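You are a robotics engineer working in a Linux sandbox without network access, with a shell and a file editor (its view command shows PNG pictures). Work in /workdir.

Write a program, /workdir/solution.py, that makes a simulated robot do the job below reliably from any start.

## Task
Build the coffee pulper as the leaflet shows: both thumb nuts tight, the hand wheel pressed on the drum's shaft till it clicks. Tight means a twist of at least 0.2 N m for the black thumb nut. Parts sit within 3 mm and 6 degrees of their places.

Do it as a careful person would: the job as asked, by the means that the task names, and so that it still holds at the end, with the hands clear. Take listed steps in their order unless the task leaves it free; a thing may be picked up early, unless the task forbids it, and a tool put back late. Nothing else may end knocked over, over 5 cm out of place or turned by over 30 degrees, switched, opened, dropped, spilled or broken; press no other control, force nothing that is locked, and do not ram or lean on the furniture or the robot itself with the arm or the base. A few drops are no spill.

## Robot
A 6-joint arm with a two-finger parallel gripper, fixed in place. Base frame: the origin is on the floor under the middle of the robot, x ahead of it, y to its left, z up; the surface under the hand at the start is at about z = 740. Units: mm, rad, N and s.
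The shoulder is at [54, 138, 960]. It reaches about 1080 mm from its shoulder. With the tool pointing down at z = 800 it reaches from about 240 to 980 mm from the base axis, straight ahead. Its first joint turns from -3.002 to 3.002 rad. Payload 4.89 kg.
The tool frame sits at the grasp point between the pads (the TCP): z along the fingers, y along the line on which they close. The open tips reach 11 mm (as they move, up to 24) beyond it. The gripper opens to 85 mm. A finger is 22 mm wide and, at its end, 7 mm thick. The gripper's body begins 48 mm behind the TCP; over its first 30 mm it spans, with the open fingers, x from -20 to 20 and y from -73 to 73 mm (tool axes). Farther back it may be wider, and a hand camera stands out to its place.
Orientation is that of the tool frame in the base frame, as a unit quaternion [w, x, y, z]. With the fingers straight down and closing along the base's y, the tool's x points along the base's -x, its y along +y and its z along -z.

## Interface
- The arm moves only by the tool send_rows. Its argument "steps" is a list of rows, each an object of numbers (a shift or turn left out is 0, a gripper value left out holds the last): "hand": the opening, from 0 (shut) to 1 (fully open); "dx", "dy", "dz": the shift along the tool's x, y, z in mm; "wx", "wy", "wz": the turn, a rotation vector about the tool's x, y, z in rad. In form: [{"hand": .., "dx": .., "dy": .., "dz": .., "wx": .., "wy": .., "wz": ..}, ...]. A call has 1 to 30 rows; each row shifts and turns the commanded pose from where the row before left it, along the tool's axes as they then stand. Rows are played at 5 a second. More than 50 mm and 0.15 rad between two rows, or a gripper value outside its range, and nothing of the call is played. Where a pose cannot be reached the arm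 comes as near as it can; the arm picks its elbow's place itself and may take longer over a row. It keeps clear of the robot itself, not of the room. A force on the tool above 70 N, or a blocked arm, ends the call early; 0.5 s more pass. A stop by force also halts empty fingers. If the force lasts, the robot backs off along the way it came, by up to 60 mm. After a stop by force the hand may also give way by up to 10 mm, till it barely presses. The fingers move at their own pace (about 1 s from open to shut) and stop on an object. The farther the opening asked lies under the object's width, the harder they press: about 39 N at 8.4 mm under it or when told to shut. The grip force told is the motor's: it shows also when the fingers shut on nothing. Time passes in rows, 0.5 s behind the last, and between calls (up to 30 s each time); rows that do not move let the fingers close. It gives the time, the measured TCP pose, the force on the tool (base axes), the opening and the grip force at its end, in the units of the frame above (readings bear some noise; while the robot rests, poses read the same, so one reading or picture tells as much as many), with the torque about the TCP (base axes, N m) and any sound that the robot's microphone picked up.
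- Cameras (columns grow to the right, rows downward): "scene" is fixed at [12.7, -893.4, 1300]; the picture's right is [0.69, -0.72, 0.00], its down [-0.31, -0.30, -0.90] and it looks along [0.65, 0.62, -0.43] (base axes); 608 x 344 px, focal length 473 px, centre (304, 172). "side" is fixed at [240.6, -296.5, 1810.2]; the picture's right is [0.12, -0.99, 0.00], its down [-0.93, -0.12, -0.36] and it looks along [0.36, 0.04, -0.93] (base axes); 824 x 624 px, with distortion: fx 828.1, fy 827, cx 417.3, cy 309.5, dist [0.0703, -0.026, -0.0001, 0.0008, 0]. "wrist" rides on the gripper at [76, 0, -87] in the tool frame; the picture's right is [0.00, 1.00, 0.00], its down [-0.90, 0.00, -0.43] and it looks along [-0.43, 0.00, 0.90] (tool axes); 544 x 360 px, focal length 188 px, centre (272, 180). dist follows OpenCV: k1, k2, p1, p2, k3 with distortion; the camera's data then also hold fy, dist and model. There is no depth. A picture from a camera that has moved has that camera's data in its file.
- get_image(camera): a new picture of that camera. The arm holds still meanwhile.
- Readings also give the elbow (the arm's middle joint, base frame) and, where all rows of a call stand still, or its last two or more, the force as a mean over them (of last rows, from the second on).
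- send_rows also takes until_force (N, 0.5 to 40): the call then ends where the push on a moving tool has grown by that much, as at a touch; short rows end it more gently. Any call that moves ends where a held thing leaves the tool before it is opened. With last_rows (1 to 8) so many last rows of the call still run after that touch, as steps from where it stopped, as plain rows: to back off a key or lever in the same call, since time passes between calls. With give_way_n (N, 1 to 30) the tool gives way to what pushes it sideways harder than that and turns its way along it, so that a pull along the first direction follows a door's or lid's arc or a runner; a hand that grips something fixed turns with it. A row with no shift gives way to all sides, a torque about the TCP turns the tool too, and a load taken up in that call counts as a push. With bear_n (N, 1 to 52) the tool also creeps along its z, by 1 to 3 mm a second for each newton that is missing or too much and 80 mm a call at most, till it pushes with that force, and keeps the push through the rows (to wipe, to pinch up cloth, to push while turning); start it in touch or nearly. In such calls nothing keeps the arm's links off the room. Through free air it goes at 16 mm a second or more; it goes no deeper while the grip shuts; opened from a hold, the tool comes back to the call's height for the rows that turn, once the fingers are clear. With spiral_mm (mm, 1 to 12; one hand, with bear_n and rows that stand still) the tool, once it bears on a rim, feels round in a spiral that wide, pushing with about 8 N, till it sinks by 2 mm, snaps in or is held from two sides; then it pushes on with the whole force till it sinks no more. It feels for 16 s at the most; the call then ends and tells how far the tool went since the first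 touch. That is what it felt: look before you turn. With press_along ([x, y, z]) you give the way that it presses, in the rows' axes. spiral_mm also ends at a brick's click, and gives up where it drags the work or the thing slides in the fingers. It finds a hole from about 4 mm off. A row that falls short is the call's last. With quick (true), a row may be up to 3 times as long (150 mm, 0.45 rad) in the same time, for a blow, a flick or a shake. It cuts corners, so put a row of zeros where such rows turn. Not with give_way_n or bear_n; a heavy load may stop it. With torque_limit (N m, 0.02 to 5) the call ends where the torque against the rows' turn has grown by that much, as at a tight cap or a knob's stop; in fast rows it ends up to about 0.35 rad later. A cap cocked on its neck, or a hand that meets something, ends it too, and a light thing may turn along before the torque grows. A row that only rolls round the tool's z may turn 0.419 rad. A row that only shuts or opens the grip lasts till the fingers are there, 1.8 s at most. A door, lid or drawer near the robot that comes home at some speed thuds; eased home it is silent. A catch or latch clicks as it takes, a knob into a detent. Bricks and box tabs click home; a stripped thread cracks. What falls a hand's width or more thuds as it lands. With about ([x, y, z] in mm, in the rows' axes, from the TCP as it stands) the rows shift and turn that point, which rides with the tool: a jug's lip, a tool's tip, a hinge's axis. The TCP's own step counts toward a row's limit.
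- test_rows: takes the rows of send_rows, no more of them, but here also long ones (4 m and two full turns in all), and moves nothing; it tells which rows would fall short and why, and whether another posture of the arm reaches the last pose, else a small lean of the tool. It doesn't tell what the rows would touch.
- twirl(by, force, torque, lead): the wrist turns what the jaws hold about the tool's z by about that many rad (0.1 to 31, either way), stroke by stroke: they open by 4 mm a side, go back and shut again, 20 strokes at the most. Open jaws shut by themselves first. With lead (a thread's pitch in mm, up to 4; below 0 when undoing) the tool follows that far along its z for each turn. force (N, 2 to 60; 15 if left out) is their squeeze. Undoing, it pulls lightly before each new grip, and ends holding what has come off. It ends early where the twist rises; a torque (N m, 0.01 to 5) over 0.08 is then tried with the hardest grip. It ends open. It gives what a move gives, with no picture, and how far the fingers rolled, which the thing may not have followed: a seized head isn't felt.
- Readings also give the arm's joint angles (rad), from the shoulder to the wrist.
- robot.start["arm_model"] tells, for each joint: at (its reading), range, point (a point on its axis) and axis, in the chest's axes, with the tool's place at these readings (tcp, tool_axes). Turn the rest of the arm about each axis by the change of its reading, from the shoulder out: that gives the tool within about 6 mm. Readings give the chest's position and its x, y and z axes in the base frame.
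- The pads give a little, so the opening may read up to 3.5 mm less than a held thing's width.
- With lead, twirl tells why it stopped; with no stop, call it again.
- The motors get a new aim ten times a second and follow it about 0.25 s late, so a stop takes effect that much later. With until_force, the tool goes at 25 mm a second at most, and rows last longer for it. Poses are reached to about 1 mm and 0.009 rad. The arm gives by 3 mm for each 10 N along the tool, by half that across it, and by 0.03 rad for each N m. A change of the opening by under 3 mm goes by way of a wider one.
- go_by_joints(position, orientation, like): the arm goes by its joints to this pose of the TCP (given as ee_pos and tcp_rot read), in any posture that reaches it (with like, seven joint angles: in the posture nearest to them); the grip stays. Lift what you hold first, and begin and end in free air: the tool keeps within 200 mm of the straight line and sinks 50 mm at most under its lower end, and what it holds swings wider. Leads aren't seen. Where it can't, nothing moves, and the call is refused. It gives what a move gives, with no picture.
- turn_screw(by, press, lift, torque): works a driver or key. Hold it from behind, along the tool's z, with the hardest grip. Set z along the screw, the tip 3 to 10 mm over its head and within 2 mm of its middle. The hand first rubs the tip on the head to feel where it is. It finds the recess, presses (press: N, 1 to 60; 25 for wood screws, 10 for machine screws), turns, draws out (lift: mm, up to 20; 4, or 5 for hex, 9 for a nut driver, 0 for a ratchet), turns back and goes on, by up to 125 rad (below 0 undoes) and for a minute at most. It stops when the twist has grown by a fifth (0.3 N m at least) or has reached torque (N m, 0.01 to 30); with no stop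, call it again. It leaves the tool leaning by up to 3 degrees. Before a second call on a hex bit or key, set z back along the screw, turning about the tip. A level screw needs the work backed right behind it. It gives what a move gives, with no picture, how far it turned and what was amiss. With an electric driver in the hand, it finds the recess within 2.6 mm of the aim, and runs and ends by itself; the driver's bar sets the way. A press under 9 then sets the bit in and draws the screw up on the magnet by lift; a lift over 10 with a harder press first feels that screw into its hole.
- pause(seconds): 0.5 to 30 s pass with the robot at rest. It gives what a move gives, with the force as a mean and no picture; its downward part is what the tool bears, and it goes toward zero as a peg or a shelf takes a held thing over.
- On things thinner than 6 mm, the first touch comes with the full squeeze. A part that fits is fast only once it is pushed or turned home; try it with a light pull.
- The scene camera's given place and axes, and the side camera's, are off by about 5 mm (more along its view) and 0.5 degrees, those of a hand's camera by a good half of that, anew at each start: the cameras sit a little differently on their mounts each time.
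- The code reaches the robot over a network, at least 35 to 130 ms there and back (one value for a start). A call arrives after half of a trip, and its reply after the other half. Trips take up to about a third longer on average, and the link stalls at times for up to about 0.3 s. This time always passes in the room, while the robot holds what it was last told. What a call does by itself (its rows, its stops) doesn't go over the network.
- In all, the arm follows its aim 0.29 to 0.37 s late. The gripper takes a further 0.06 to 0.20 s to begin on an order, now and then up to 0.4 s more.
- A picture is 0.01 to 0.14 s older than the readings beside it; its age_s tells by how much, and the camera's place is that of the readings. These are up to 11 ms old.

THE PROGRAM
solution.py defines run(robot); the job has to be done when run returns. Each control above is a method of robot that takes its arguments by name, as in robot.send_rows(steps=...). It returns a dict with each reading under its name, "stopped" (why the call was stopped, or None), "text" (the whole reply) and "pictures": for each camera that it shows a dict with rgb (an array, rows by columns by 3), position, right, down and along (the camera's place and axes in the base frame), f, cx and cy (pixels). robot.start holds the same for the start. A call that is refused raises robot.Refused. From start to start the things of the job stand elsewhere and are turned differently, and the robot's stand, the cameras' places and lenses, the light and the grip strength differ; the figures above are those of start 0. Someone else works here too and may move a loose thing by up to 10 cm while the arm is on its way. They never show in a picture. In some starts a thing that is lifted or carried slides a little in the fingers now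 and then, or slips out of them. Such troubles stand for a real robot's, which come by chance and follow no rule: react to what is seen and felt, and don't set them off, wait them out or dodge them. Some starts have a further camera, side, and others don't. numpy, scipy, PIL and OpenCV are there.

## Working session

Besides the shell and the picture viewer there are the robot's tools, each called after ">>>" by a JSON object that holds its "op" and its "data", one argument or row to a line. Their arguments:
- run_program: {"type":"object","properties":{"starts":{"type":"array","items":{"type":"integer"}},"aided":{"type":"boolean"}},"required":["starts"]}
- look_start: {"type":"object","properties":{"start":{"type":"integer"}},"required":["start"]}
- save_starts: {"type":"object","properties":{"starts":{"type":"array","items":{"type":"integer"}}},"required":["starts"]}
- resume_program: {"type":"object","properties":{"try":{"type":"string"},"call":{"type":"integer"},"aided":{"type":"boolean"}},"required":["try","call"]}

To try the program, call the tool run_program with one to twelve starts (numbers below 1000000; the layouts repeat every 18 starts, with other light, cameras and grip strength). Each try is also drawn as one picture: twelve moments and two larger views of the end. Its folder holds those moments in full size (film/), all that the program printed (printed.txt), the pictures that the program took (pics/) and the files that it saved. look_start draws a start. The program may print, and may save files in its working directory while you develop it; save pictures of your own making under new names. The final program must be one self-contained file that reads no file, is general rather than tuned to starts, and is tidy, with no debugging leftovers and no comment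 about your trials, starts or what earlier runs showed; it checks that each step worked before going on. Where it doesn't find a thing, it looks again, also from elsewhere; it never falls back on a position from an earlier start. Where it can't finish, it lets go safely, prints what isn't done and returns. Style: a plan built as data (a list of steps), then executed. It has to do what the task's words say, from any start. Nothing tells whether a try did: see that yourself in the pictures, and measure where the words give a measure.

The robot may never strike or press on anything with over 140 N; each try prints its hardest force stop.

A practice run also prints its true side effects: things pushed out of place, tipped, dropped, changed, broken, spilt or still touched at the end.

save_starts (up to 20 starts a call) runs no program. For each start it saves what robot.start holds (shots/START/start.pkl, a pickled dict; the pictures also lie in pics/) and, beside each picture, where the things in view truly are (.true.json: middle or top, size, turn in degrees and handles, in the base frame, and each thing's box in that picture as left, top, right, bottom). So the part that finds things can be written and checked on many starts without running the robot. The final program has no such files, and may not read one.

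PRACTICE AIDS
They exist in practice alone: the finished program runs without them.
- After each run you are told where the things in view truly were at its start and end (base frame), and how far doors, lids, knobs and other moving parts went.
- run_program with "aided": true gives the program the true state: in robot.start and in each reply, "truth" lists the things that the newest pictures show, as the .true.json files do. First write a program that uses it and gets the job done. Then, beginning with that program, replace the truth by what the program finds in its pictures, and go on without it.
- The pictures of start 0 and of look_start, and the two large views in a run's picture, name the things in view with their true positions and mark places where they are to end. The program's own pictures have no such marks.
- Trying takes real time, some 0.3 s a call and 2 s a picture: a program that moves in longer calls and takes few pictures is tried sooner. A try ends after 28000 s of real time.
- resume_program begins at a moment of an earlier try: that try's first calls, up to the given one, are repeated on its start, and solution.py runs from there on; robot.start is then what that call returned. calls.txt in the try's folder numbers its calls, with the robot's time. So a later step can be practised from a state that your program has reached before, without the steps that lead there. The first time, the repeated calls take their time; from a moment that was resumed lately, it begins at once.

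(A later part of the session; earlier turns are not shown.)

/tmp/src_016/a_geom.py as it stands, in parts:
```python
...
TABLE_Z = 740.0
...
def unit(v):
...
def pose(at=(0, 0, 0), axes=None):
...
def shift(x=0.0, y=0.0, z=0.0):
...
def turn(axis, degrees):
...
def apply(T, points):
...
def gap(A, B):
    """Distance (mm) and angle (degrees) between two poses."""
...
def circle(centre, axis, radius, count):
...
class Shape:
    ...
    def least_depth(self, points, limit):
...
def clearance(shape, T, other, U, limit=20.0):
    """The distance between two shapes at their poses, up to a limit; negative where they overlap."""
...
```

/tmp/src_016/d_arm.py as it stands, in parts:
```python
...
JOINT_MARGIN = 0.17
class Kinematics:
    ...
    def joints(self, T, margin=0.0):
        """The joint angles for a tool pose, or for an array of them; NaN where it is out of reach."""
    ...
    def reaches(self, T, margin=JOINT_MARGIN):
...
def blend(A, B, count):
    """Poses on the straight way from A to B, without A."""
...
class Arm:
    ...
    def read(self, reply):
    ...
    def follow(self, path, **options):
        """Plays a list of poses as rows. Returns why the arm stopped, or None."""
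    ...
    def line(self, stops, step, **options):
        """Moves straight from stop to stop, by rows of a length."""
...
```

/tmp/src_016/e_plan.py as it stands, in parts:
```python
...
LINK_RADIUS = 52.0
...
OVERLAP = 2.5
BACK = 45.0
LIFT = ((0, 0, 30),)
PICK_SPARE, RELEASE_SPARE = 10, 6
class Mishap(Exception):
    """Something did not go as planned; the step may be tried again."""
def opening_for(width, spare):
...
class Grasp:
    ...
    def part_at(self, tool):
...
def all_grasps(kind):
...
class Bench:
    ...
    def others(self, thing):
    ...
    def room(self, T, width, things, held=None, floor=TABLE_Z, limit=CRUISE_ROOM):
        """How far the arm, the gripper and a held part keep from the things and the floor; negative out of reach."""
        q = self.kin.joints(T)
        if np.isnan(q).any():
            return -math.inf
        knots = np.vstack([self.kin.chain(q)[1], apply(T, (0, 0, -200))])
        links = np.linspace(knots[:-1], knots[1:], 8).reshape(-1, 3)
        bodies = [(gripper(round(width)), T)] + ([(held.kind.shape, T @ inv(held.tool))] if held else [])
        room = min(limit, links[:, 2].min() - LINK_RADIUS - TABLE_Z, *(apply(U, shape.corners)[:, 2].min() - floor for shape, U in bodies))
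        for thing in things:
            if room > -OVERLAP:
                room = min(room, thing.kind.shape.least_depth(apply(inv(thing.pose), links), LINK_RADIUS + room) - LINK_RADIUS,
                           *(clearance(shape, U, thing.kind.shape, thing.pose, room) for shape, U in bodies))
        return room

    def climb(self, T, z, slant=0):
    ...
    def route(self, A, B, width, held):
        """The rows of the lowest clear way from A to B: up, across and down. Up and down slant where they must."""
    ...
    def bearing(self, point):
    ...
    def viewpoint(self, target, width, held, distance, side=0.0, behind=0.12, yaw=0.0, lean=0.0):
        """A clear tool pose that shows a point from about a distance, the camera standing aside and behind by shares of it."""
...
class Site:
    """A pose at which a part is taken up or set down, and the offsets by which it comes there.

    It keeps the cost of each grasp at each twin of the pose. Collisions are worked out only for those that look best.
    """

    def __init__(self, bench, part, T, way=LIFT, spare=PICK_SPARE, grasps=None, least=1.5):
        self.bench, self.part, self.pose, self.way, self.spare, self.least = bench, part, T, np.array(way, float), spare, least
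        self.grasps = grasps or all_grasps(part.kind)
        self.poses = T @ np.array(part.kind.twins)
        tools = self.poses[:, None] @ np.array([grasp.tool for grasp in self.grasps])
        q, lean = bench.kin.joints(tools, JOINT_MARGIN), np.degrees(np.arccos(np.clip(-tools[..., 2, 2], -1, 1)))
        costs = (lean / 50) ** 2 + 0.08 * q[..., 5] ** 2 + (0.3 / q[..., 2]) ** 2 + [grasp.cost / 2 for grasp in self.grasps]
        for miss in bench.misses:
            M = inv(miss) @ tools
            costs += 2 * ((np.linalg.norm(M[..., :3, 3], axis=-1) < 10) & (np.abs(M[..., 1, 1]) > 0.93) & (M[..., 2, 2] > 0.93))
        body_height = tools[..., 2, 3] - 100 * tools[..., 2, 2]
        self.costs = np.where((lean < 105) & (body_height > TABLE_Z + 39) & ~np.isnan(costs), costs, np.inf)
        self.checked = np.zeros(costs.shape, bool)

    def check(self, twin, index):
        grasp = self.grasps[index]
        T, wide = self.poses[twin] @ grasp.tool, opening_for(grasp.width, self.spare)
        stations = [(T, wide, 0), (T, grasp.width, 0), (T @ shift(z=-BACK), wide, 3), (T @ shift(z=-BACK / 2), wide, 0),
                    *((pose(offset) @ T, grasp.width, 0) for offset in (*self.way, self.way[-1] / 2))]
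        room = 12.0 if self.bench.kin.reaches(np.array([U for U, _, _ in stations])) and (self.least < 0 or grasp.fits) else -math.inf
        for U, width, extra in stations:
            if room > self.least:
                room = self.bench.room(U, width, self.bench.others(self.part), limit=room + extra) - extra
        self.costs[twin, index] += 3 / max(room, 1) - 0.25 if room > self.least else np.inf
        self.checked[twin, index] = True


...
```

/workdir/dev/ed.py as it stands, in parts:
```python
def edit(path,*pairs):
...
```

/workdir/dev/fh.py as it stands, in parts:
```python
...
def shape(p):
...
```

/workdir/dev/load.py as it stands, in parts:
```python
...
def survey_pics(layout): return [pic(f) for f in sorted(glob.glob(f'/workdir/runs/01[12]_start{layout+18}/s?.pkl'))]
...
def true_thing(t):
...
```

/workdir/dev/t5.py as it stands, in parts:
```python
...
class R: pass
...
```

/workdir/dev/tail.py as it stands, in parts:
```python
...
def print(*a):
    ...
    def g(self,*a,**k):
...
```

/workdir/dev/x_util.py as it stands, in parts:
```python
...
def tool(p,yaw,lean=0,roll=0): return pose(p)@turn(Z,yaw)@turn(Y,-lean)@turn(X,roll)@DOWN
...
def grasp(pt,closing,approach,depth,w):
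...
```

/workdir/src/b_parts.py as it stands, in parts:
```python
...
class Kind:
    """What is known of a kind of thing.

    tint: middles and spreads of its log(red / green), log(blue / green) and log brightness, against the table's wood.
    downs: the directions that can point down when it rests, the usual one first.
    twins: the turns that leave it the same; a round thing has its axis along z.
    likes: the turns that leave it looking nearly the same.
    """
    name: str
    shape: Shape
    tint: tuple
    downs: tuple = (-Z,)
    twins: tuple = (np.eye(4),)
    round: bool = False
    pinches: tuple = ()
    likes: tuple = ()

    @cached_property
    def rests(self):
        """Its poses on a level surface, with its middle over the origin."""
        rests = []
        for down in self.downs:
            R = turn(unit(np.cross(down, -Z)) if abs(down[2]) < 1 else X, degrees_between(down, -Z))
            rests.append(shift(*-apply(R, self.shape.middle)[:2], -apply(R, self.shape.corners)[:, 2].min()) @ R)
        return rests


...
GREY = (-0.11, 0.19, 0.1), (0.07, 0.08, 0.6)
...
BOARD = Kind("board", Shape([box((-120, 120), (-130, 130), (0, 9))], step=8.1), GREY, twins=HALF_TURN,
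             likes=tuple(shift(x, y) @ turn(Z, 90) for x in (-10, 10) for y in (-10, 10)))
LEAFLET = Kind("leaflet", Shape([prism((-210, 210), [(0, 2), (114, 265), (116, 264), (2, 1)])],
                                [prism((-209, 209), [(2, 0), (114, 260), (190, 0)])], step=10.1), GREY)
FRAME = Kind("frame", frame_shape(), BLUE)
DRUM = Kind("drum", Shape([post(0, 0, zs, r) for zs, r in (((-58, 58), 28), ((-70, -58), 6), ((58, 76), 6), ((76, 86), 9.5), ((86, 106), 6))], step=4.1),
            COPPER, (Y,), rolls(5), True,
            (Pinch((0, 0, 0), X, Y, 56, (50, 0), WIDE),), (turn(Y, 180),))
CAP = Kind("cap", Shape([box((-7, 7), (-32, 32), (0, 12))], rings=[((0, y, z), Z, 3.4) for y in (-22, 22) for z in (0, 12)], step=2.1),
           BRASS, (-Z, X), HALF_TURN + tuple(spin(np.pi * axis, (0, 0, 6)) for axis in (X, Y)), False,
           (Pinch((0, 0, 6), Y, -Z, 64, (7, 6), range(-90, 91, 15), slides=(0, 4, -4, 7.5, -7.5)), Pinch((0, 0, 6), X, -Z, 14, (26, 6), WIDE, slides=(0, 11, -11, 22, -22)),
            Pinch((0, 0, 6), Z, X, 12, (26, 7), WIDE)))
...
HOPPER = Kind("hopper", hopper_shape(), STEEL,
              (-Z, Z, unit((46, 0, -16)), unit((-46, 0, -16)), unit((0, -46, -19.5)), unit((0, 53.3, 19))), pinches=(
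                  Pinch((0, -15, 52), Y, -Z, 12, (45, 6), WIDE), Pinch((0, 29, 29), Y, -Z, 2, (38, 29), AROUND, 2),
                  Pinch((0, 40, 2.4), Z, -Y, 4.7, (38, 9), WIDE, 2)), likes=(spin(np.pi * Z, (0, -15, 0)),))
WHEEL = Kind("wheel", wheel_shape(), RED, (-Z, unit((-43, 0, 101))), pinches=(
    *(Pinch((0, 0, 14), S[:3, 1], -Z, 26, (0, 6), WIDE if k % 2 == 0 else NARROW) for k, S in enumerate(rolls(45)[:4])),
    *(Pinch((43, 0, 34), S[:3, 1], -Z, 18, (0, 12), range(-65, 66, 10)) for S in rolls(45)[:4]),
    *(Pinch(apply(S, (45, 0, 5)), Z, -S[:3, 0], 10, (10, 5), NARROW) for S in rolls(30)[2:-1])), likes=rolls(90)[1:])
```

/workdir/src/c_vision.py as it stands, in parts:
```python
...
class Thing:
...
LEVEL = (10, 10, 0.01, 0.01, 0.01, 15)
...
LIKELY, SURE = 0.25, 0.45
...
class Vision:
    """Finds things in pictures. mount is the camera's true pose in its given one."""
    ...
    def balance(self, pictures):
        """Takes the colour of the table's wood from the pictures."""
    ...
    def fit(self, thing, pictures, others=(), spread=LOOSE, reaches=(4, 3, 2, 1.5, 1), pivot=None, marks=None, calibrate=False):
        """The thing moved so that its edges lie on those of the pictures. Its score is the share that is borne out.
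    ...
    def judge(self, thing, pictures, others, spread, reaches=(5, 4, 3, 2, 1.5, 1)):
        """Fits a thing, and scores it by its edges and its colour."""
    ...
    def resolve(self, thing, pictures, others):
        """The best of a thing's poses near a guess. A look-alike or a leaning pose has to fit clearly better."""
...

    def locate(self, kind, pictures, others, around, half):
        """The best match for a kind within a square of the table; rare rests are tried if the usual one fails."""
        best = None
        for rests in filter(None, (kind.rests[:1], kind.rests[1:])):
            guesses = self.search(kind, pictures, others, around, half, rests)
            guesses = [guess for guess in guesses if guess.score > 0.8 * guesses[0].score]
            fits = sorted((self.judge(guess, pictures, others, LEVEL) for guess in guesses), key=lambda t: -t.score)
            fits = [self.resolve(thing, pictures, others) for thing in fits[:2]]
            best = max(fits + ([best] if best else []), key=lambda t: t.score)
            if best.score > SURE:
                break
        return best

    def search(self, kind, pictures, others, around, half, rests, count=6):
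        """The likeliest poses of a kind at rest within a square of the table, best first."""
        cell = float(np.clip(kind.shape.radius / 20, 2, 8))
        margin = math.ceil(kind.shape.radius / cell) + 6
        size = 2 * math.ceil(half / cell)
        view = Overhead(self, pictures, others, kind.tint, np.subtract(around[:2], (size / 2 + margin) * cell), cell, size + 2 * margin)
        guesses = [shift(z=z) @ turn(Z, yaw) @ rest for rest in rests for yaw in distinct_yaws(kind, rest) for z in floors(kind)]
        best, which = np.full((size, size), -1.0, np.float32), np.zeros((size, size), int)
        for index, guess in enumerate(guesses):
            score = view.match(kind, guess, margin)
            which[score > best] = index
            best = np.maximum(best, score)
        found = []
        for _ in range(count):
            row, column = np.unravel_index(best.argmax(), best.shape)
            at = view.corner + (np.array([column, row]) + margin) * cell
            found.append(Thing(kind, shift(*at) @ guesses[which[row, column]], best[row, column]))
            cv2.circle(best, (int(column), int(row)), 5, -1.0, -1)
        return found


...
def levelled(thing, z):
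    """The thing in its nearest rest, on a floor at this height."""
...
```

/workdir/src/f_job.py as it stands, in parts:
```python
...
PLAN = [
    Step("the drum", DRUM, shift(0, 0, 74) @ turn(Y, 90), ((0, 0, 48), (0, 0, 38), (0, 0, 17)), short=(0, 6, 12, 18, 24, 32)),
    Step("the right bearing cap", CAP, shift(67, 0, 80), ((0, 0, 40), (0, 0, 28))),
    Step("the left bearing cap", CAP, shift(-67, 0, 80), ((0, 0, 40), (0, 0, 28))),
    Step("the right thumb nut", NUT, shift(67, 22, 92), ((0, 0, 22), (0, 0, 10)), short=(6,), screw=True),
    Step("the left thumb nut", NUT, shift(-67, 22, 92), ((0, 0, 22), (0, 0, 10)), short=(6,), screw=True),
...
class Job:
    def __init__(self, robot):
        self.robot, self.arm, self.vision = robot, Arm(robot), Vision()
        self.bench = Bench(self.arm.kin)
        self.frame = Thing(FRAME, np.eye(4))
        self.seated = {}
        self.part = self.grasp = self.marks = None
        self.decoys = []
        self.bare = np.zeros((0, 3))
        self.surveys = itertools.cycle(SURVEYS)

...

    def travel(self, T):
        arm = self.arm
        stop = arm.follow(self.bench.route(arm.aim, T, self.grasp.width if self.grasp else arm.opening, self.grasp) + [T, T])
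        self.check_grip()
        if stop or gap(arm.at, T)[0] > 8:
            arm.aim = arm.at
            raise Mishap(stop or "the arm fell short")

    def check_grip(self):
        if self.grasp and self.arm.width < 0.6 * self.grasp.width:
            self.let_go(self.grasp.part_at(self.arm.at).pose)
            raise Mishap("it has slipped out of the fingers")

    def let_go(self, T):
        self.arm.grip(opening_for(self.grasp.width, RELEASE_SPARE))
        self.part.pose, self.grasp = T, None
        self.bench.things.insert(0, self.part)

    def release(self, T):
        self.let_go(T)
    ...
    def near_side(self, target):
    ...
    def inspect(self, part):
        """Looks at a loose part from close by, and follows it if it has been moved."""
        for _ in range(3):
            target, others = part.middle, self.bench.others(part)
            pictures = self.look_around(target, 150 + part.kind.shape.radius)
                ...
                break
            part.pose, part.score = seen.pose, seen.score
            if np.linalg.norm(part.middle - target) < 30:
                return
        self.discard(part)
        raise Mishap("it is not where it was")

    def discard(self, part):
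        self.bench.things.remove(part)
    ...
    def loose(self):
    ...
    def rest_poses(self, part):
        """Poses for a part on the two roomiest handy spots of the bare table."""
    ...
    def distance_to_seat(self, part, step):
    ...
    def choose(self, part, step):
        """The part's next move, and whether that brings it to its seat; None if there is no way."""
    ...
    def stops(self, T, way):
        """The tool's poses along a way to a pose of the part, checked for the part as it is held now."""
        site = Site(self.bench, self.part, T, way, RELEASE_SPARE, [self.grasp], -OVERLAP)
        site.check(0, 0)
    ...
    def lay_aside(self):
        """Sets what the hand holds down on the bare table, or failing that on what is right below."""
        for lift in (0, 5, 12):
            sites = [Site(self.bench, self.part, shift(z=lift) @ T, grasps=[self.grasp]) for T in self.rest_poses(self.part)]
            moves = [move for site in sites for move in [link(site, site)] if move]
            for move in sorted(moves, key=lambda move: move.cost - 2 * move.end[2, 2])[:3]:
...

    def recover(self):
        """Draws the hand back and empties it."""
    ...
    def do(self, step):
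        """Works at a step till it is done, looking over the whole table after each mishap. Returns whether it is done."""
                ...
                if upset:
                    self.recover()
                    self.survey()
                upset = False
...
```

```bash
cd /workdir; cat /tmp/bash_jobs.1000/c489f29ca08b/stdout | tail -14; cat /tmp/bash_jobs.1000/c489f29ca08b/rc 2>/dev/null; ps aux | grep "dev/" | grep -v grep | head
```

```text
16 46s min 0.39 []
17 62s min 0.43 []
true fit 0.58 964 tint 0.37 (np.float64(0.045807550047919074), 0.011359784799643616)
8.4 [(6, 0.31, 180, np.float64(0.27))] top [([239.0, -262.0], 0.36), ([267.0, -224.0], 0.34), ([265.0, -234.0], 0.34), ([247.0, -254.0], 0.34), ([275.0, -216.0], 0.32), ([255.0, -246.0], 0.31)]
19.1 [] top [([199.0, -286.0], 0.36), ([229.0, -260.0], 0.35), ([189.0, -294.0], 0.35), ([215.0, -270.0], 0.35), ([287.0, -240.0], 0.35), ([179.0, -306.0], 0.34)]
true fit 0.54 1001 tint 0.51 (np.float64(0.2618981795910865), 0.07302937954220062)
7.4 [(1, 0.33, 180, np.float64(0.34))] top [([803.0, -418.0], 0.34), ([797.0, -428.0], 0.33), ([819.0, -384.0], 0.31), ([807.0, -384.0], 0.31), ([861.0, -344.0], 0.31), ([929.0, -286.0], 0.31)]
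20.5 [(0, 0.37, 0, np.float64(0.49)), (2, 0.34, 12, np.float64(0.31)), (38, 0.27, 6, np.float64(0.49))] top [([803.0, -426.0], 0.37), ([1165.0, -940.0], 0.35), ([793.0, -424.0], 0.34), ([1157.0, -924.0], 0.33), ([821.0, -372.0], 0.32), ([813.0, -392.0], 0.32)]
true fit 0.56 953 tint 0.36 (np.float64(0.17758815856104984), 0.19082958378906803)
8.2 [(16, 0.3, 180, np.float64(0.29))] top [([267.0, -234.0], 0.35), ([237.0, -262.0], 0.35), ([255.0, -234.0], 0.33), ([265.0, -224.0], 0.33), ([251.0, -250.0], 0.33), ([331.0, -158.0], 0.33)]
18.5 [(26, 0.32, 12, np.float64(0.5))] top [([231.0, -256.0], 0.36), ([215.0, -276.0], 0.35), ([255.0, -230.0], 0.35), ([223.0, -264.0], 0.34), ([197.0, -288.0], 0.34), ([245.0, -240.0], 0.34)]
true fit 0.63 565 tint 0.43 (np.float64(0.0011904100188258767), 0.003676857822947824)
4.9 [(0, 0.47, 180, np.float64(0.31)), (8, 0.36, 171, np.float64(0.16)), (23, 0.29, 180, np.float64(0.17))] top [([799.0, -426.0], 0.47), ([913.0, -298.0], 0.41), ([901.0, -308.0], 0.39), ([823.0, -388.0], 0.38), ([857.0, -344.0], 0.38), ([803.0, -416.0], 0.38)]
15.3 [(0, 0.52, 0, np.float64(0.63)), (3, 0.41, 0, np.float64(0.18)), (6, 0.37, 0, np.float64(0.26))] top [([797.0, -428.0], 0.52), ([845.0, -360.0], 0.44), ([829.0, -382.0], 0.41), ([799.0, -418.0], 0.41), ([907.0, -302.0], 0.4), ([857.0, -346.0], 0.37)]
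0
agent      444  0.0  0.0   6052  3568 ?        Ss   Dec22   0:00 bash /dev/fd/3
agent     5133  0.0  0.0   6052  3304 ?        S    08:12   0:00 bash /dev/fd/3
agent     5134  0.0  0.0   5792  2816 ?        S    08:12   0:00 bash /dev/fd/3
```

```bash
cd /workdir && export OMP_NUM_THREADS=1; cat > dev/b3.py <<'E'
exec(open('/workdir/dev/t5.py').read())
for a in sys.argv[1:]:
    lay,kn=a.split(':'); lay=int(lay); K=KINDS[kn]
    pics=survey_pics(lay); v=Vision(); v.balance(pics)
    T=[true_thing(t) for t in TRUTH[lay] if t['name'].split()[-1] in KINDS]; fr=[t for t in T if t.kind is FRAME][0]
    fr.pose=v.fit(fr,pics,[],LEVEL,(6,5,4,3,2,1.5,1),calibrate=True).pose
    for nb in (0,1):
        known=[t for t in T if t.kind.shape.radius>K.shape.radius and (nb or t.kind is not BOARD)]
        gs=v.search(K,pics,known,fr.middle,520,K.rests[:1],12)
        print(a,nb,[(round(min(np.linalg.norm(g.middle-t.middle) for t in T if t.kind is K)),round(float(g.score),2),round(float(v.judge(g,pics,known,LEVEL).score),2)) for g in gs],[round(float(v.resolve(t,pics,known).score),2) for t in T if t.kind is K])
E
python dev/b3.py 4:cap 15:cap > o1.txt & python dev/b3.py 9:plate 10:plate > o2.txt; wait; cat o1.txt o2.txt
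```

```text
4:cap 0 [(2, 0.7, 0.5), (2, 0.49, 0.32), (8, 0.48, 0.34), (14, 0.44, 0.32), (14, 0.39, 0.23), (804, 0.38, 0.24), (841, 0.37, 0.26), (10, 0.37, 0.16), (15, 0.37, 0.21), (12, 0.36, 0.24), (11, 0.36, 0.17), (19, 0.36, 0.3)] [0.5, 0.33]
4:cap 1 [(2, 0.7, 0.5), (2, 0.49, 0.32), (8, 0.47, 0.34), (14, 0.44, 0.32), (14, 0.38, 0.24), (804, 0.38, 0.24), (841, 0.37, 0.26), (14, 0.37, 0.25), (12, 0.36, 0.24), (10, 0.36, 0.16), (11, 0.36, 0.17), (19, 0.36, 0.31)] [0.5, 0.33]
15:cap 0 [(3, 0.46, 0.39), (734, 0.44, 0.31), (744, 0.42, 0.32), (754, 0.41, 0.27), (657, 0.38, 0.33), (765, 0.38, 0.3), (16, 0.38, 0.34), (732, 0.37, 0.32), (751, 0.37, 0.26), (779, 0.36, 0.28), (752, 0.36, 0.26), (640, 0.36, 0.26)] [0.4, 0.5]
15:cap 1 [(3, 0.47, 0.39), (734, 0.44, 0.31), (744, 0.42, 0.32), (754, 0.41, 0.27), (657, 0.39, 0.33), (765, 0.38, 0.3), (16, 0.37, 0.34), (732, 0.37, 0.32), (751, 0.37, 0.26), (779, 0.36, 0.28), (752, 0.36, 0.26), (640, 0.36, 0.26)] [0.4, 0.5]
9:plate 0 [(3, 0.61, 0.59), (24, 0.58, 0.25), (209, 0.57, 0.23), (217, 0.56, 0.24), (18, 0.55, 0.42), (39, 0.53, 0.27), (215, 0.53, 0.13), (515, 0.51, 0.27), (146, 0.5, 0.24), (225, 0.5, 0.2), (201, 0.5, 0.23), (169, 0.5, 0.18)] [0.59]
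9:plate 1 [(22, 0.59, 0.28), (14, 0.55, 0.31), (40, 0.5, 0.22), (28, 0.5, 0.24), (206, 0.47, 0.17), (211, 0.45, 0.16), (15, 0.45, 0.25), (45, 0.44, 0.17), (506, 0.44, 0.2), (205, 0.44, 0.18), (35, 0.42, 0.2), (10, 0.42, 0.24)] [0.59]
10:plate 0 [(17, 0.66, 0.45), (7, 0.6, 0.34), (37, 0.57, 0.4), (18, 0.55, 0.44), (215, 0.53, 0.19), (208, 0.52, 0.21), (197, 0.52, 0.24), (553, 0.52, 0.16), (26, 0.51, 0.27), (533, 0.51, 0.13), (217, 0.5, 0.17), (30, 0.5, 0.22)] [0.61]
10:plate 1 [(12, 0.63, 0.33), (27, 0.6, 0.42), (20, 0.57, 0.24), (45, 0.51, 0.37), (33, 0.5, 0.28), (31, 0.49, 0.25), (201, 0.47, 0.24), (51, 0.45, 0.22), (201, 0.45, 0.25), (64, 0.45, 0.16), (9, 0.44, 0.24), (209, 0.43, 0.2)] [0.61]
```

```bash
cd /workdir && export OMP_NUM_THREADS=1; cat > /tmp/e1.py <<'E'
import sys; sys.path.insert(0,'/workdir/dev'); from ed import edit
edit('c_vision.py',("    def locate(","    def search("),'''    def polish(self, thing, pictures, others):
        """The best level fit that is reached by steps from a thing's pose."""
        for _ in range(3):
            guesses = (Thing(thing.kind, pose(step) @ thing.pose) for step in circle(0, Z, 12, 6)[0])
            best = max((self.judge(guess, pictures, others, LEVEL) for guess in guesses), key=lambda t: t.score)
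            if best.score < thing.score + 0.02:
                break
            thing = best
        return thing

    def locate(self, kind, pictures, others, around, half):
        """The best match for a kind within a square of the table; rare rests are tried if the usual one fails."""
        fits = []
        for rests in filter(None, (kind.rests[:1], kind.rests[1:])):
            guesses = self.search(kind, pictures, others, around, half, rests)
            guesses = [guess for guess in guesses if guess.score >= guesses[0].score - 0.15]
            judged = sorted((self.judge(guess, pictures, others, LEVEL) for guess in guesses), key=lambda t: -t.score)
            fits += [self.resolve(self.polish(thing, pictures, others), pictures, others) for thing in judged[:2]]
            if max(thing.score for thing in fits) > SURE:
                break
        return max(fits, key=lambda t: t.score)

''',"rests, count=6):","rests, count=14):",
"        for _ in range(count):\n            row, column","        for rank in range(count):\n            row, column",
"(int(column), int(row)), 5, -1.0, -1)","(int(column), int(row)), 5 if rank < 3 else 12, -1.0, -1)")
E
python /tmp/e1.py; timeout 500 python dev/b2.py 4,9,1,13 > o1.txt & timeout 500 python dev/b2.py 10,15,17,6 > o2.txt; wait; cat o1.txt o2.txt
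```

```text
4 60s min 0.34 ['cap 153']
9 63s min 0.46 []
1 53s min 0.53 []
13 53s min 0.47 []
10 52s min 0.52 []
15 67s min 0.37 ['cap 117', 'nut 7', 'nut 6']
17 68s min 0.43 []
6 59s min 0.44 ['leaflet 6']
```

```bash
cd /workdir && export OMP_NUM_THREADS=1; cat > /tmp/e1.py <<'E'
import sys; sys.path.insert(0,'/workdir/dev'); from ed import edit
edit('b_parts.py',"""    likes: the turns that leave it looking nearly the same.
""","""    likes: the turns that leave it looking nearly the same.
    berth: how much further the arm keeps off it.
""","    likes: tuple = ()\n","    likes: tuple = ()\n    berth: float = 0.0\n","step=10.1), GREY)","step=10.1), GREY, berth=4)")
edit('e_plan.py',
("                room = min(room, thing.kind.shape.least_depth(","        return room\n"),'''                other, far = thing.kind.shape, room + thing.kind.berth
                room = min(other.least_depth(apply(inv(thing.pose), links), LINK_RADIUS + far) - LINK_RADIUS,
                           *(clearance(shape, U, other, thing.pose, far) for shape, U in bodies)) - thing.kind.berth
''',
("    It keeps the cost of each grasp at each twin","        self.poses = T @"),'''    It keeps the cost of each grasp at each twin of the pose. Collisions are worked out only for those that look best.
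    A site that is not strict gives up the margins that a plan keeps for surprises.
    """

    def __init__(self, bench, part, T, way=LIFT, spare=PICK_SPARE, grasps=None, strict=True):
        self.bench, self.part, self.pose, self.way, self.spare, self.strict = bench, part, T, np.array(way, float), spare, strict
        self.least, self.margin = (1.5, JOINT_MARGIN) if strict else (-OVERLAP, JOINT_MARGIN / 2)
        self.grasps = grasps or all_grasps(part.kind)
''',
"bench.kin.joints(tools, JOINT_MARGIN), np.degrees","bench.kin.joints(tools, self.margin), np.degrees",
("        room = 12.0 if self.bench.kin.reaches(","        for U, width, extra"),'''        elbow = self.bench.kin.joints(np.array([U for U, _, _ in stations]), self.margin)[:, 2].min()
        room = 12.0 if elbow > 0 and (not self.strict or grasp.fits) else -math.inf
''',
"3 / max(room, 1) - 0.25 if room","4 / max(room, 1) - 1 / 3 + (0.2 / elbow) ** 2 if room")
edit('f_job.py',
"self.part = self.grasp = self.marks = None","self.part = self.grasp = self.marks = self.dropped = None",
("    def travel(","    def let_go("),'''    def travel(self, T):
        """Goes to a pose by a clear way, and makes up for what the arm is off at its end."""
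        arm = self.arm
        stop = arm.follow(self.bench.route(arm.aim, T, self.grasp.width if self.grasp else arm.opening, self.grasp) + [T, T])
        if not stop and gap(arm.at, T)[0] > 2.5:
            stop = arm.follow([T] * 3)
            arm.aim = pose(arm.at[:3, 3], arm.aim[:3, :3])
            stop = stop or ("the arm fell short" if gap(arm.at, T)[0] > 20 else arm.line([T], 4))
        self.check_grip()
        if stop:
            raise Mishap(stop)

    def check_grip(self):
        if self.grasp and self.arm.width < 0.6 * self.grasp.width:
            self.dropped = self.part
            self.let_go(levelled(self.grasp.part_at(self.arm.at), TABLE_Z).pose)
            raise Mishap("it has slipped out of the fingers")

''',
"""            if np.linalg.norm(part.middle - target) < 30:
                return
""","""            if np.linalg.norm(part.middle - target) < 30:
                return self.refresh_neighbours(part, pictures)
""",
"    def discard(",'''    def refresh_neighbours(self, part, pictures):
        for thing in self.bench.others(part):
            fixed = thing is self.frame or thing in self.seated.values()
            if not fixed and thing.kind.shape.least_depth(apply(inv(thing.pose), [part.middle]), 100) < 100:
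                seen = self.vision.resolve(thing, pictures, self.bench.others(thing))
                if seen.score > SURE:
                    thing.pose = seen.pose

    def discard(''',
"[self.grasp], -OVERLAP)","[self.grasp], strict=False)",
'''        for lift in (0, 5, 12):
            sites = [Site(self.bench, self.part, shift(z=lift) @ T, grasps=[self.grasp]) for T in self.rest_poses(self.part)]
''','''        for lift, strict in ((0, True), (0, False), (5, False), (12, False)):
            poses = self.rest_poses(self.part) + [self.part.pose] * (not strict)
            sites = [Site(self.bench, self.part, shift(z=lift) @ T, grasps=[self.grasp], strict=strict) for T in poses]
''',
'''"""Sets what the hand holds down on the bare table, or failing that on what is right below."""''','''"""Sets what the hand holds down on the bare table, else where it came from, else on what is right below."""''',
("    def recover(","    def do("),'''    def back_off(self):
        """Feels its way to where the hand has room."""
        arm = self.arm

        def room(T):
            return self.bench.room(T, arm.width, self.bench.things, self.grasp)

        def merit(T):
            rooms = [room(U) for U in blend(arm.aim, T, 6)]
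            return min(rooms) + 0.2 * rooms[-1]

        for _ in range(3):
            if room(arm.aim) < 10:
                ways = [pose(BACK * unit(way)) @ arm.aim for way in itertools.product((0, -1, 1), (0, -1, 1), (1, 0)) if any(way)]
                arm.line([max([arm.aim @ shift(z=-BACK)] * (not self.grasp) + ways, key=merit)], 4, until_force=15)
                self.check_grip()

    def recover(self):
        """Draws the hand back and empties it, and looks for a dropped part where it fell."""
        self.back_off()
        if self.grasp:
            self.lay_aside()
        part, self.dropped = self.dropped, None
        if part:
            self.inspect(part)

''',
"""        self.recover()
        self.travel(self.bench.climb""","""        self.dropped = None
        self.recover()
        self.travel(self.bench.climb""")
E
python /tmp/e1.py; ./build.sh dev; cat > dev/pl.py <<'E'
exec(open('/workdir/dev/t5.py').read())
def world(lay):
    rb=R(); rb.start=pickle.load(open(f'/workdir/shots/{lay}/start.pkl','rb')); j=Job(rb)
    T=[true_thing(t) for t in TRUTH[lay] if t['name'].split()[-1] in KINDS]
    for t in T:
        if t.kind in (CAP,WHEEL,HOPPER) and abs(apply(t.pose,t.kind.shape.corners)[:,2].min()-749)>1.5: t.pose=shift(z=max(0,749-apply(t.pose,t.kind.shape.corners)[:,2].min()) if apply(t.pose,t.kind.shape.corners)[:,2].min()>741.5 else 0)@t.pose
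    j.frame=[t for t in T if t.kind is FRAME][0]; j.bench.things=T; j.bench.cruise_floor=TABLE_Z+50
    b=j.bench.bearing(j.frame.middle); leaf=[t for t in T if t.kind is LEAFLET][0]
    j.bare=np.array([apply(j.arm.kin.base*1@turn(Z,b+a),(d,0,0))*(1,1,0)+(0,0,740) for d in range(440,700,20) for a in range(-25,26,3)])
    return j
def step_through(j,step,verbose=True):
    out=[]
    for _ in range(4):
        part=min([t for t in j.loose() if t.kind is step.kind],key=lambda t:j.distance_to_seat(t,step))
        c=j.choose(part,step)
        if not c: out.append('NONE'); break
        m,last=c; b=j.bench; tag=f'{m.cost:.1f}'
        try:
            V=b.viewpoint(part.middle,85,None,150+part.kind.shape.radius,0,-0.05); part.pose=m.start; w=opening_for(m.grasp.width,PICK_SPARE)
            b.route(V,m.start@m.grasp.tool@shift(z=-BACK),w,None); b.things.remove(part)
            A=pose(m.source.way[0])@m.start@m.grasp.tool; j.arm.at=A
            if last:
                V=b.viewpoint(j.frame.middle,m.grasp.width,m.grasp,220,0.7*j.near_side(j.frame.middle)); b.route(A,V,m.grasp.width,m.grasp); A=V
            b.route(A,pose(m.target.way[0])@m.end@m.grasp.tool,m.grasp.width,m.grasp)
            part.pose=m.end; b.things.append(part)
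            b.route(m.end@m.grasp.tool@shift(z=-BACK),b.viewpoint(part.middle,85,None,200,0.45,0.38),opening_for(m.grasp.width,RELEASE_SPARE),None)
        except Mishap as e: tag+='!'+str(e)[12:]
        if part not in b.things: b.things.append(part)
        part.pose=m.end
        if last:
            sh=m.end[2,3]-(j.frame.pose@step.seat)[2,3]
            out.append(tag+(f'+{sh:.0f}' if step.kind is DRUM and sh>1 else '')); break
        out.append(tag+'>')
    part.pose=j.frame.pose@step.seat; j.seated[step]=part
    return ''.join(out)
if sys.argv[0].endswith('pl.py'):
  for lay in map(int,sys.argv[1].split(',')):
    j=world(lay); t0=time.time(); print(lay,' '.join(f'{s.kind.name[:2]} {step_through(j,s)}' for s in PLAN),f'{time.time()-t0:.0f}s',flush=True)
E
timeout 550 python dev/pl.py 0,1,2,3,4,5,6,7,8 > o1.txt 2>&1 & timeout 550 python dev/pl.py 9,10,11,12,13,14,15,16,17 > o2.txt 2>&1; wait; cat o1.txt o2.txt
```

```text
1653 solution.py
0 dr 2.0 ca 3.0 ca 3.0 nu 0.4 nu 0.4 pl 1.2 ch 1.4 ho 0.9 wh 3.6 11s
1 dr 2.1 ca 2.9 ca 2.8 nu 0.6 nu 0.7 pl 1.7 ch 1.0 ho 0.3 wh 0.4>6.3 13s
2 dr 2.6 ca 3.3 ca 3.0 nu 0.4 nu 0.6 pl 1.4 ch 1.3 ho 0.6 wh 2.9 14s
3 dr 1.8 ca 1.9>2.7 ca 3.4 nu 0.4 nu 0.5 pl 1.2 ch 0.9 ho 0.1 wh 2.5 28s
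4 dr 2.2 ca 2.8 ca 2.7 nu 0.6 nu 0.3 pl 2.5 ch 1.0 ho 0.4 wh 0.2>6.0 13s
5 dr 2.2 ca 2.7 ca 2.8 nu 0.5 nu 0.4 pl 1.4 ch 1.1 ho 0.3 wh 0.4>6.1 13s
6 dr 1.9 ca 2.9 ca 2.8 nu 0.4 nu 0.4 pl 1.1 ch 1.0 ho 0.6 wh 0.3>6.1 13s
7 dr 3.3 ca 2.9 ca 2.9 nu 0.4 nu 0.5 pl 1.4 ch 0.3>0.9 ho 0.6 wh 3.4 15s
8 dr 2.2 ca 3.0 ca 3.2 nu 0.3 nu 0.4 pl 1.7 ch 1.3 ho 0.5 wh 2.9 14s
9 dr 1.8 ca 3.3 ca 2.8 nu 0.6 nu 0.3 pl 1.1 ch 0.8 ho 0.2 wh 3.1 10s
10 dr 1.8 ca 2.9 ca 2.9 nu 0.3 nu 0.4 pl 1.1 ch 0.8 ho 0.5 wh 3.2 12s
11 dr 4.6+24 ca 3.7>3.1 ca 2.9 nu 0.4 nu 4.7>4.1 pl 3.8 ch 1.6 ho 0.7 wh 2.3 67s
12 dr 1.9 ca 2.9 ca 3.0 nu 0.4 nu 0.4 pl 1.3 ch 1.0 ho 0.4 wh 3.0 10s
13 dr 2.2 ca 2.8 ca 3.2 nu 0.4 nu 1.6 pl 2.4 ch 1.3 ho 0.5 wh 2.4 13s
14 dr 2.0 ca 2.8 ca 2.9 nu 0.4 nu 0.5 pl 1.2 ch 1.2 ho 0.6 wh 2.3 10s
15 dr 2.0 ca 2.8 ca 1.8>2.7 nu 0.4 nu 0.3 pl 1.2 ch 1.0 ho 0.2>0.3 wh 0.2>5.9 28s
16 dr 2.0 ca 2.8 ca 3.3 nu 0.5 nu 0.3 pl 1.4 ch 0.9 ho 0.3 wh 0.2>6.0 12s
17 dr 2.1 ca 2.9 ca 3.0 nu 0.4 nu 4.1 pl 1.3 ch 0.7 ho 0.7 wh 2.6 17s
```

```bash
cd /workdir && ls && wc -l src/*.py solution.py && cat build.sh && cat dev/lg.sh && cat dev/tail.py
```

```text
build.sh
dev
o.png
o1.txt
o11.png
o2.txt
o8.png
pics
runs
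shots
solution.py
src
start0
   219 src/a_geom.py
   159 src/b_parts.py
   356 src/c_vision.py
   131 src/d_arm.py
   204 src/e_plan.py
   522 src/f_job.py
  1653 solution.py
  3244 total
#!/bin/bash
# build.sh [dev [extra.py]]
cd /workdir; cat src/*.py > solution.py
if [ "$1" = dev ]; then cat dev/tail.py >> solution.py; [ -n "$2" ] && cat "$2" >> solution.py; fi
python3 -m pyflakes solution.py 2>/dev/null; python3 -c "import ast;ast.parse(open('solution.py').read())"; wc -l solution.py
#!/bin/bash
# lg.sh RUN : the unusual lines of each log
for d in /workdir/runs/$1*; do echo "== $(basename $d)"; grep -v -E "in place|twirl.*rose|^    picked|sits True|inspect .* moved [01] rest 0 tilt [0-2] |choose cost [0-2]\.[0-9] .*[0-9] $|^\[[0-9]+\|c[23][0-9]\|p14\] stock" $d/log.txt | grep -v -E "push .* -> \[-?[01](\.[0-9])?,-?[01](\.[0-9])?,-?[01](\.[0-9])?\] F \[-?[0-4],-?[0-4],-?[0-4]\] True" | sed -e 's/stopped in row [0-9]*: //; s/it sank and bears again, or is held from two sides/SPIRAL-sank/; s/the force on the tool changed by as much as was asked.*as the tool got/touch/; s/   ! send_rows/ !/; s/the held thing left the tool/LEFT/' | uniq -c | sed 's/^ *1 //' | cut -c1-${2:-170}; done


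# ---- dev only
import pickle as _pk, time as _tm, functools as _ft, traceback as _tb, builtins as _bi
_N=[0]; _T0=_tm.time(); _LOG=open('log.txt','w',buffering=1); _OUT=[]
def _p(*a): _bi.print(*a,file=_LOG)
def print(*a):
    _p('##',*a)
    s=' '.join(map(str,a))
    if 'in place' not in s: _OUT.append(f'c{_C[0]} '+s[4:60])
def _r(x,n=1): return str((np.round(np.asarray(x,float),n)+0.0).tolist()).replace(' ','').replace('.0,',',').replace('.0]',']')
def _wrap(cls,name,before=None,after=None):
    f=getattr(cls,name)
    @_ft.wraps(f)
    def g(self,*a,**k):
        s=before(self,*a,**k) if before else None
        r=f(self,*a,**k)
        if after: after(self,s,r,*a,**k)
        return r
    setattr(cls,name,g)
def _d(A,B): M=inv(B)@A; return f'{_r(M[:3,3])}{_r(np.degrees(rotvec(M)))}'
def _t(j): return f"[{j.arm.reply['t']:.0f}|c{_C[0]}|p{_N[0]}]"
_C=[0]; _LAST={}
class _Rob:
    def __init__(s,r): s._r=r; s.start=r.start; s.Refused=r.Refused
    def __getattr__(s,n):
        def f(**k):
            r=getattr(s._r,n)(**k); _C[0]+=1; _LAST[n]=r
            if n!='get_image' and (r.get('heard') or n=='twirl' and r['stopped'] or 'spiral_mm' in k or (r['stopped'] and 'as was asked' not in r['stopped'])): _p('   !',n,f'c{_C[0]}',r['t'],(r['stopped'] or '').replace('; the commanded pose is now the measured one','')[:150],r.get('heard') or '',r.get('fingers rolled') or '',_r(r['force'],0),r['grip_width'])
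            return r
        return f
def _true(j,k,at):
    ts=[t for t in _LAST['get_image'].get('truth') or [] if t['name'].split()[-1]==k.name]
    if not ts: return ''
    t=min(ts,key=lambda t:np.linalg.norm(t['centre']-at)); return f"TRUE{_r(t['centre']-at,0)}t{t['tilt']}"
def _after_look(j,s,r,*a):
    im=_LAST['get_image']; _N[0]+=1
    _pk.dump(dict(pic=im['pictures']['wrist'],truth=im.get('truth'),at=j.arm.at,width=j.arm.width,mount=j.vision.mount,wood=j.vision.wood,call=_C[0],things=[(t.kind.name,t.pose) for t in j.bench.things],bare=j.bare,grasp=s and (s.kind.name,s.tool,s.width)),open(f'p{_N[0]:03d}.pkl','wb'))
    if s and s is not j.grasp: _p(f'    p{_N[0]} SLID',_d(inv(j.grasp.tool)@s.tool,np.eye(4)),_true(j,s.kind,j.grasp.part_at(j.arm.at).middle),'was',_true(j,s.kind,s.part_at(j.arm.at).middle))
_wrap(Job,'look',lambda j,*a:j.grasp,_after_look)
def _stock(j,s,r,p): _p(_t(j),'stock',' '.join(f'{t.kind.name[:2]}{_r(t.middle,0)}{t.score:.2f}' for t in j.bench.things if t not in j.seated.values() and not any(u.kind is t.kind and np.linalg.norm(u.middle-t.middle)<8 and u.score for u in s)),'bare',len(j.bare))
_wrap(Job,'take_stock',lambda j,p:list(j.bench.things),_stock)
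_wrap(Job,'inspect',lambda j,p:p.pose,lambda j,s,r,p:_p(_t(j),'inspect',p.kind.name,_r(p.middle,0),f'{p.score:.2f} moved {np.linalg.norm(p.middle-apply(s,p.kind.shape.middle)):.0f} rest {np.argmax([p.pose[2,:3]@q[2,:3] for q in p.kind.rests])} tilt {min(degrees_between(p.pose[2,:3],q[2,:3]) for q in p.kind.rests):.0f}',_true(j,p.kind,p.middle)))
_wrap(Job,'choose',None,lambda j,s,r,p,st:_p('    choose',r and f'cost {r[0].cost:.1f} w{r[0].grasp.width} g{r[0].grasp.cost:.1f} lean {degrees_between((r[0].start@r[0].grasp.tool)[:3,2],-Z):.0f}>{degrees_between((r[0].end@r[0].grasp.tool)[:3,2],-Z):.0f} '+('' if r[1] else 'VIA '+_r(r[0].end[:3,3],0))))
_FITS=[]
_wrap(Vision,"fit",None,lambda v,s,r,*a,**k:_LAST.__setitem__("nudged",r) if len(a)>3 and a[3] is NUDGED else 0)
_wrap(Vision,'judge',None,lambda v,s,r,*a,**k:(_FITS.append(r),_FITS.__delitem__(slice(0,-10))))
_wrap(Job,'pick',None,lambda j,s,r,p,m:_p(f'    picked c{_C[0]} w',j.arm.width,f'seen {_LAST["nudged"].score:.2f} n{_LAST["nudged"].points}'))
def _cf(j,s,r,p):
    if gap(s,j.frame.pose)[0]>0.8 or gap(s,j.frame.pose)[1]>0.4: _p(f'    p{_N[0]} frame',_d(j.frame.pose,s),_true(j,FRAME,j.frame.middle))
_wrap(Job,'check_frame',lambda j,p:j.frame.pose,_cf)
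def _off(j,T): return _r((j.grasp.part_at(j.arm.at).middle-apply(T,j.grasp.kind.shape.middle))@j.frame.pose[:3,:3])
_wrap(Job,'push_home',lambda j,T,*a:_true(j,j.grasp.kind,j.grasp.part_at(j.arm.at).middle),lambda j,s,r,T,*a:_p(_t(j),' push',s,'->',_off(j,T),'F',_r(j.arm.force@j.frame.pose[:3,:3],0),r))
def _sits(j,s,r,p,st,pics):
    S=j.frame.pose@st.seat
    _p(_t(j),' sits',r,f'{_FITS[-2].score:.2f}/{_FITS[-1].score:.2f} n{_FITS[-1].points}',_r(misfit(p.kind,_FITS[-1].pose,S)),_true(j,p.kind,apply(S,p.kind.shape.middle)))
_wrap(Job,'sits',None,_sits)
_run=run
def run(robot):
    try: _run(_Rob(robot))
    except Exception: _p(_tb.format_exc()); _OUT.append(_tb.format_exc()[-500:])
    _bi.print('\n'.join(_OUT[-8:]),f'{_tm.time()-_T0:.0f}s')
```

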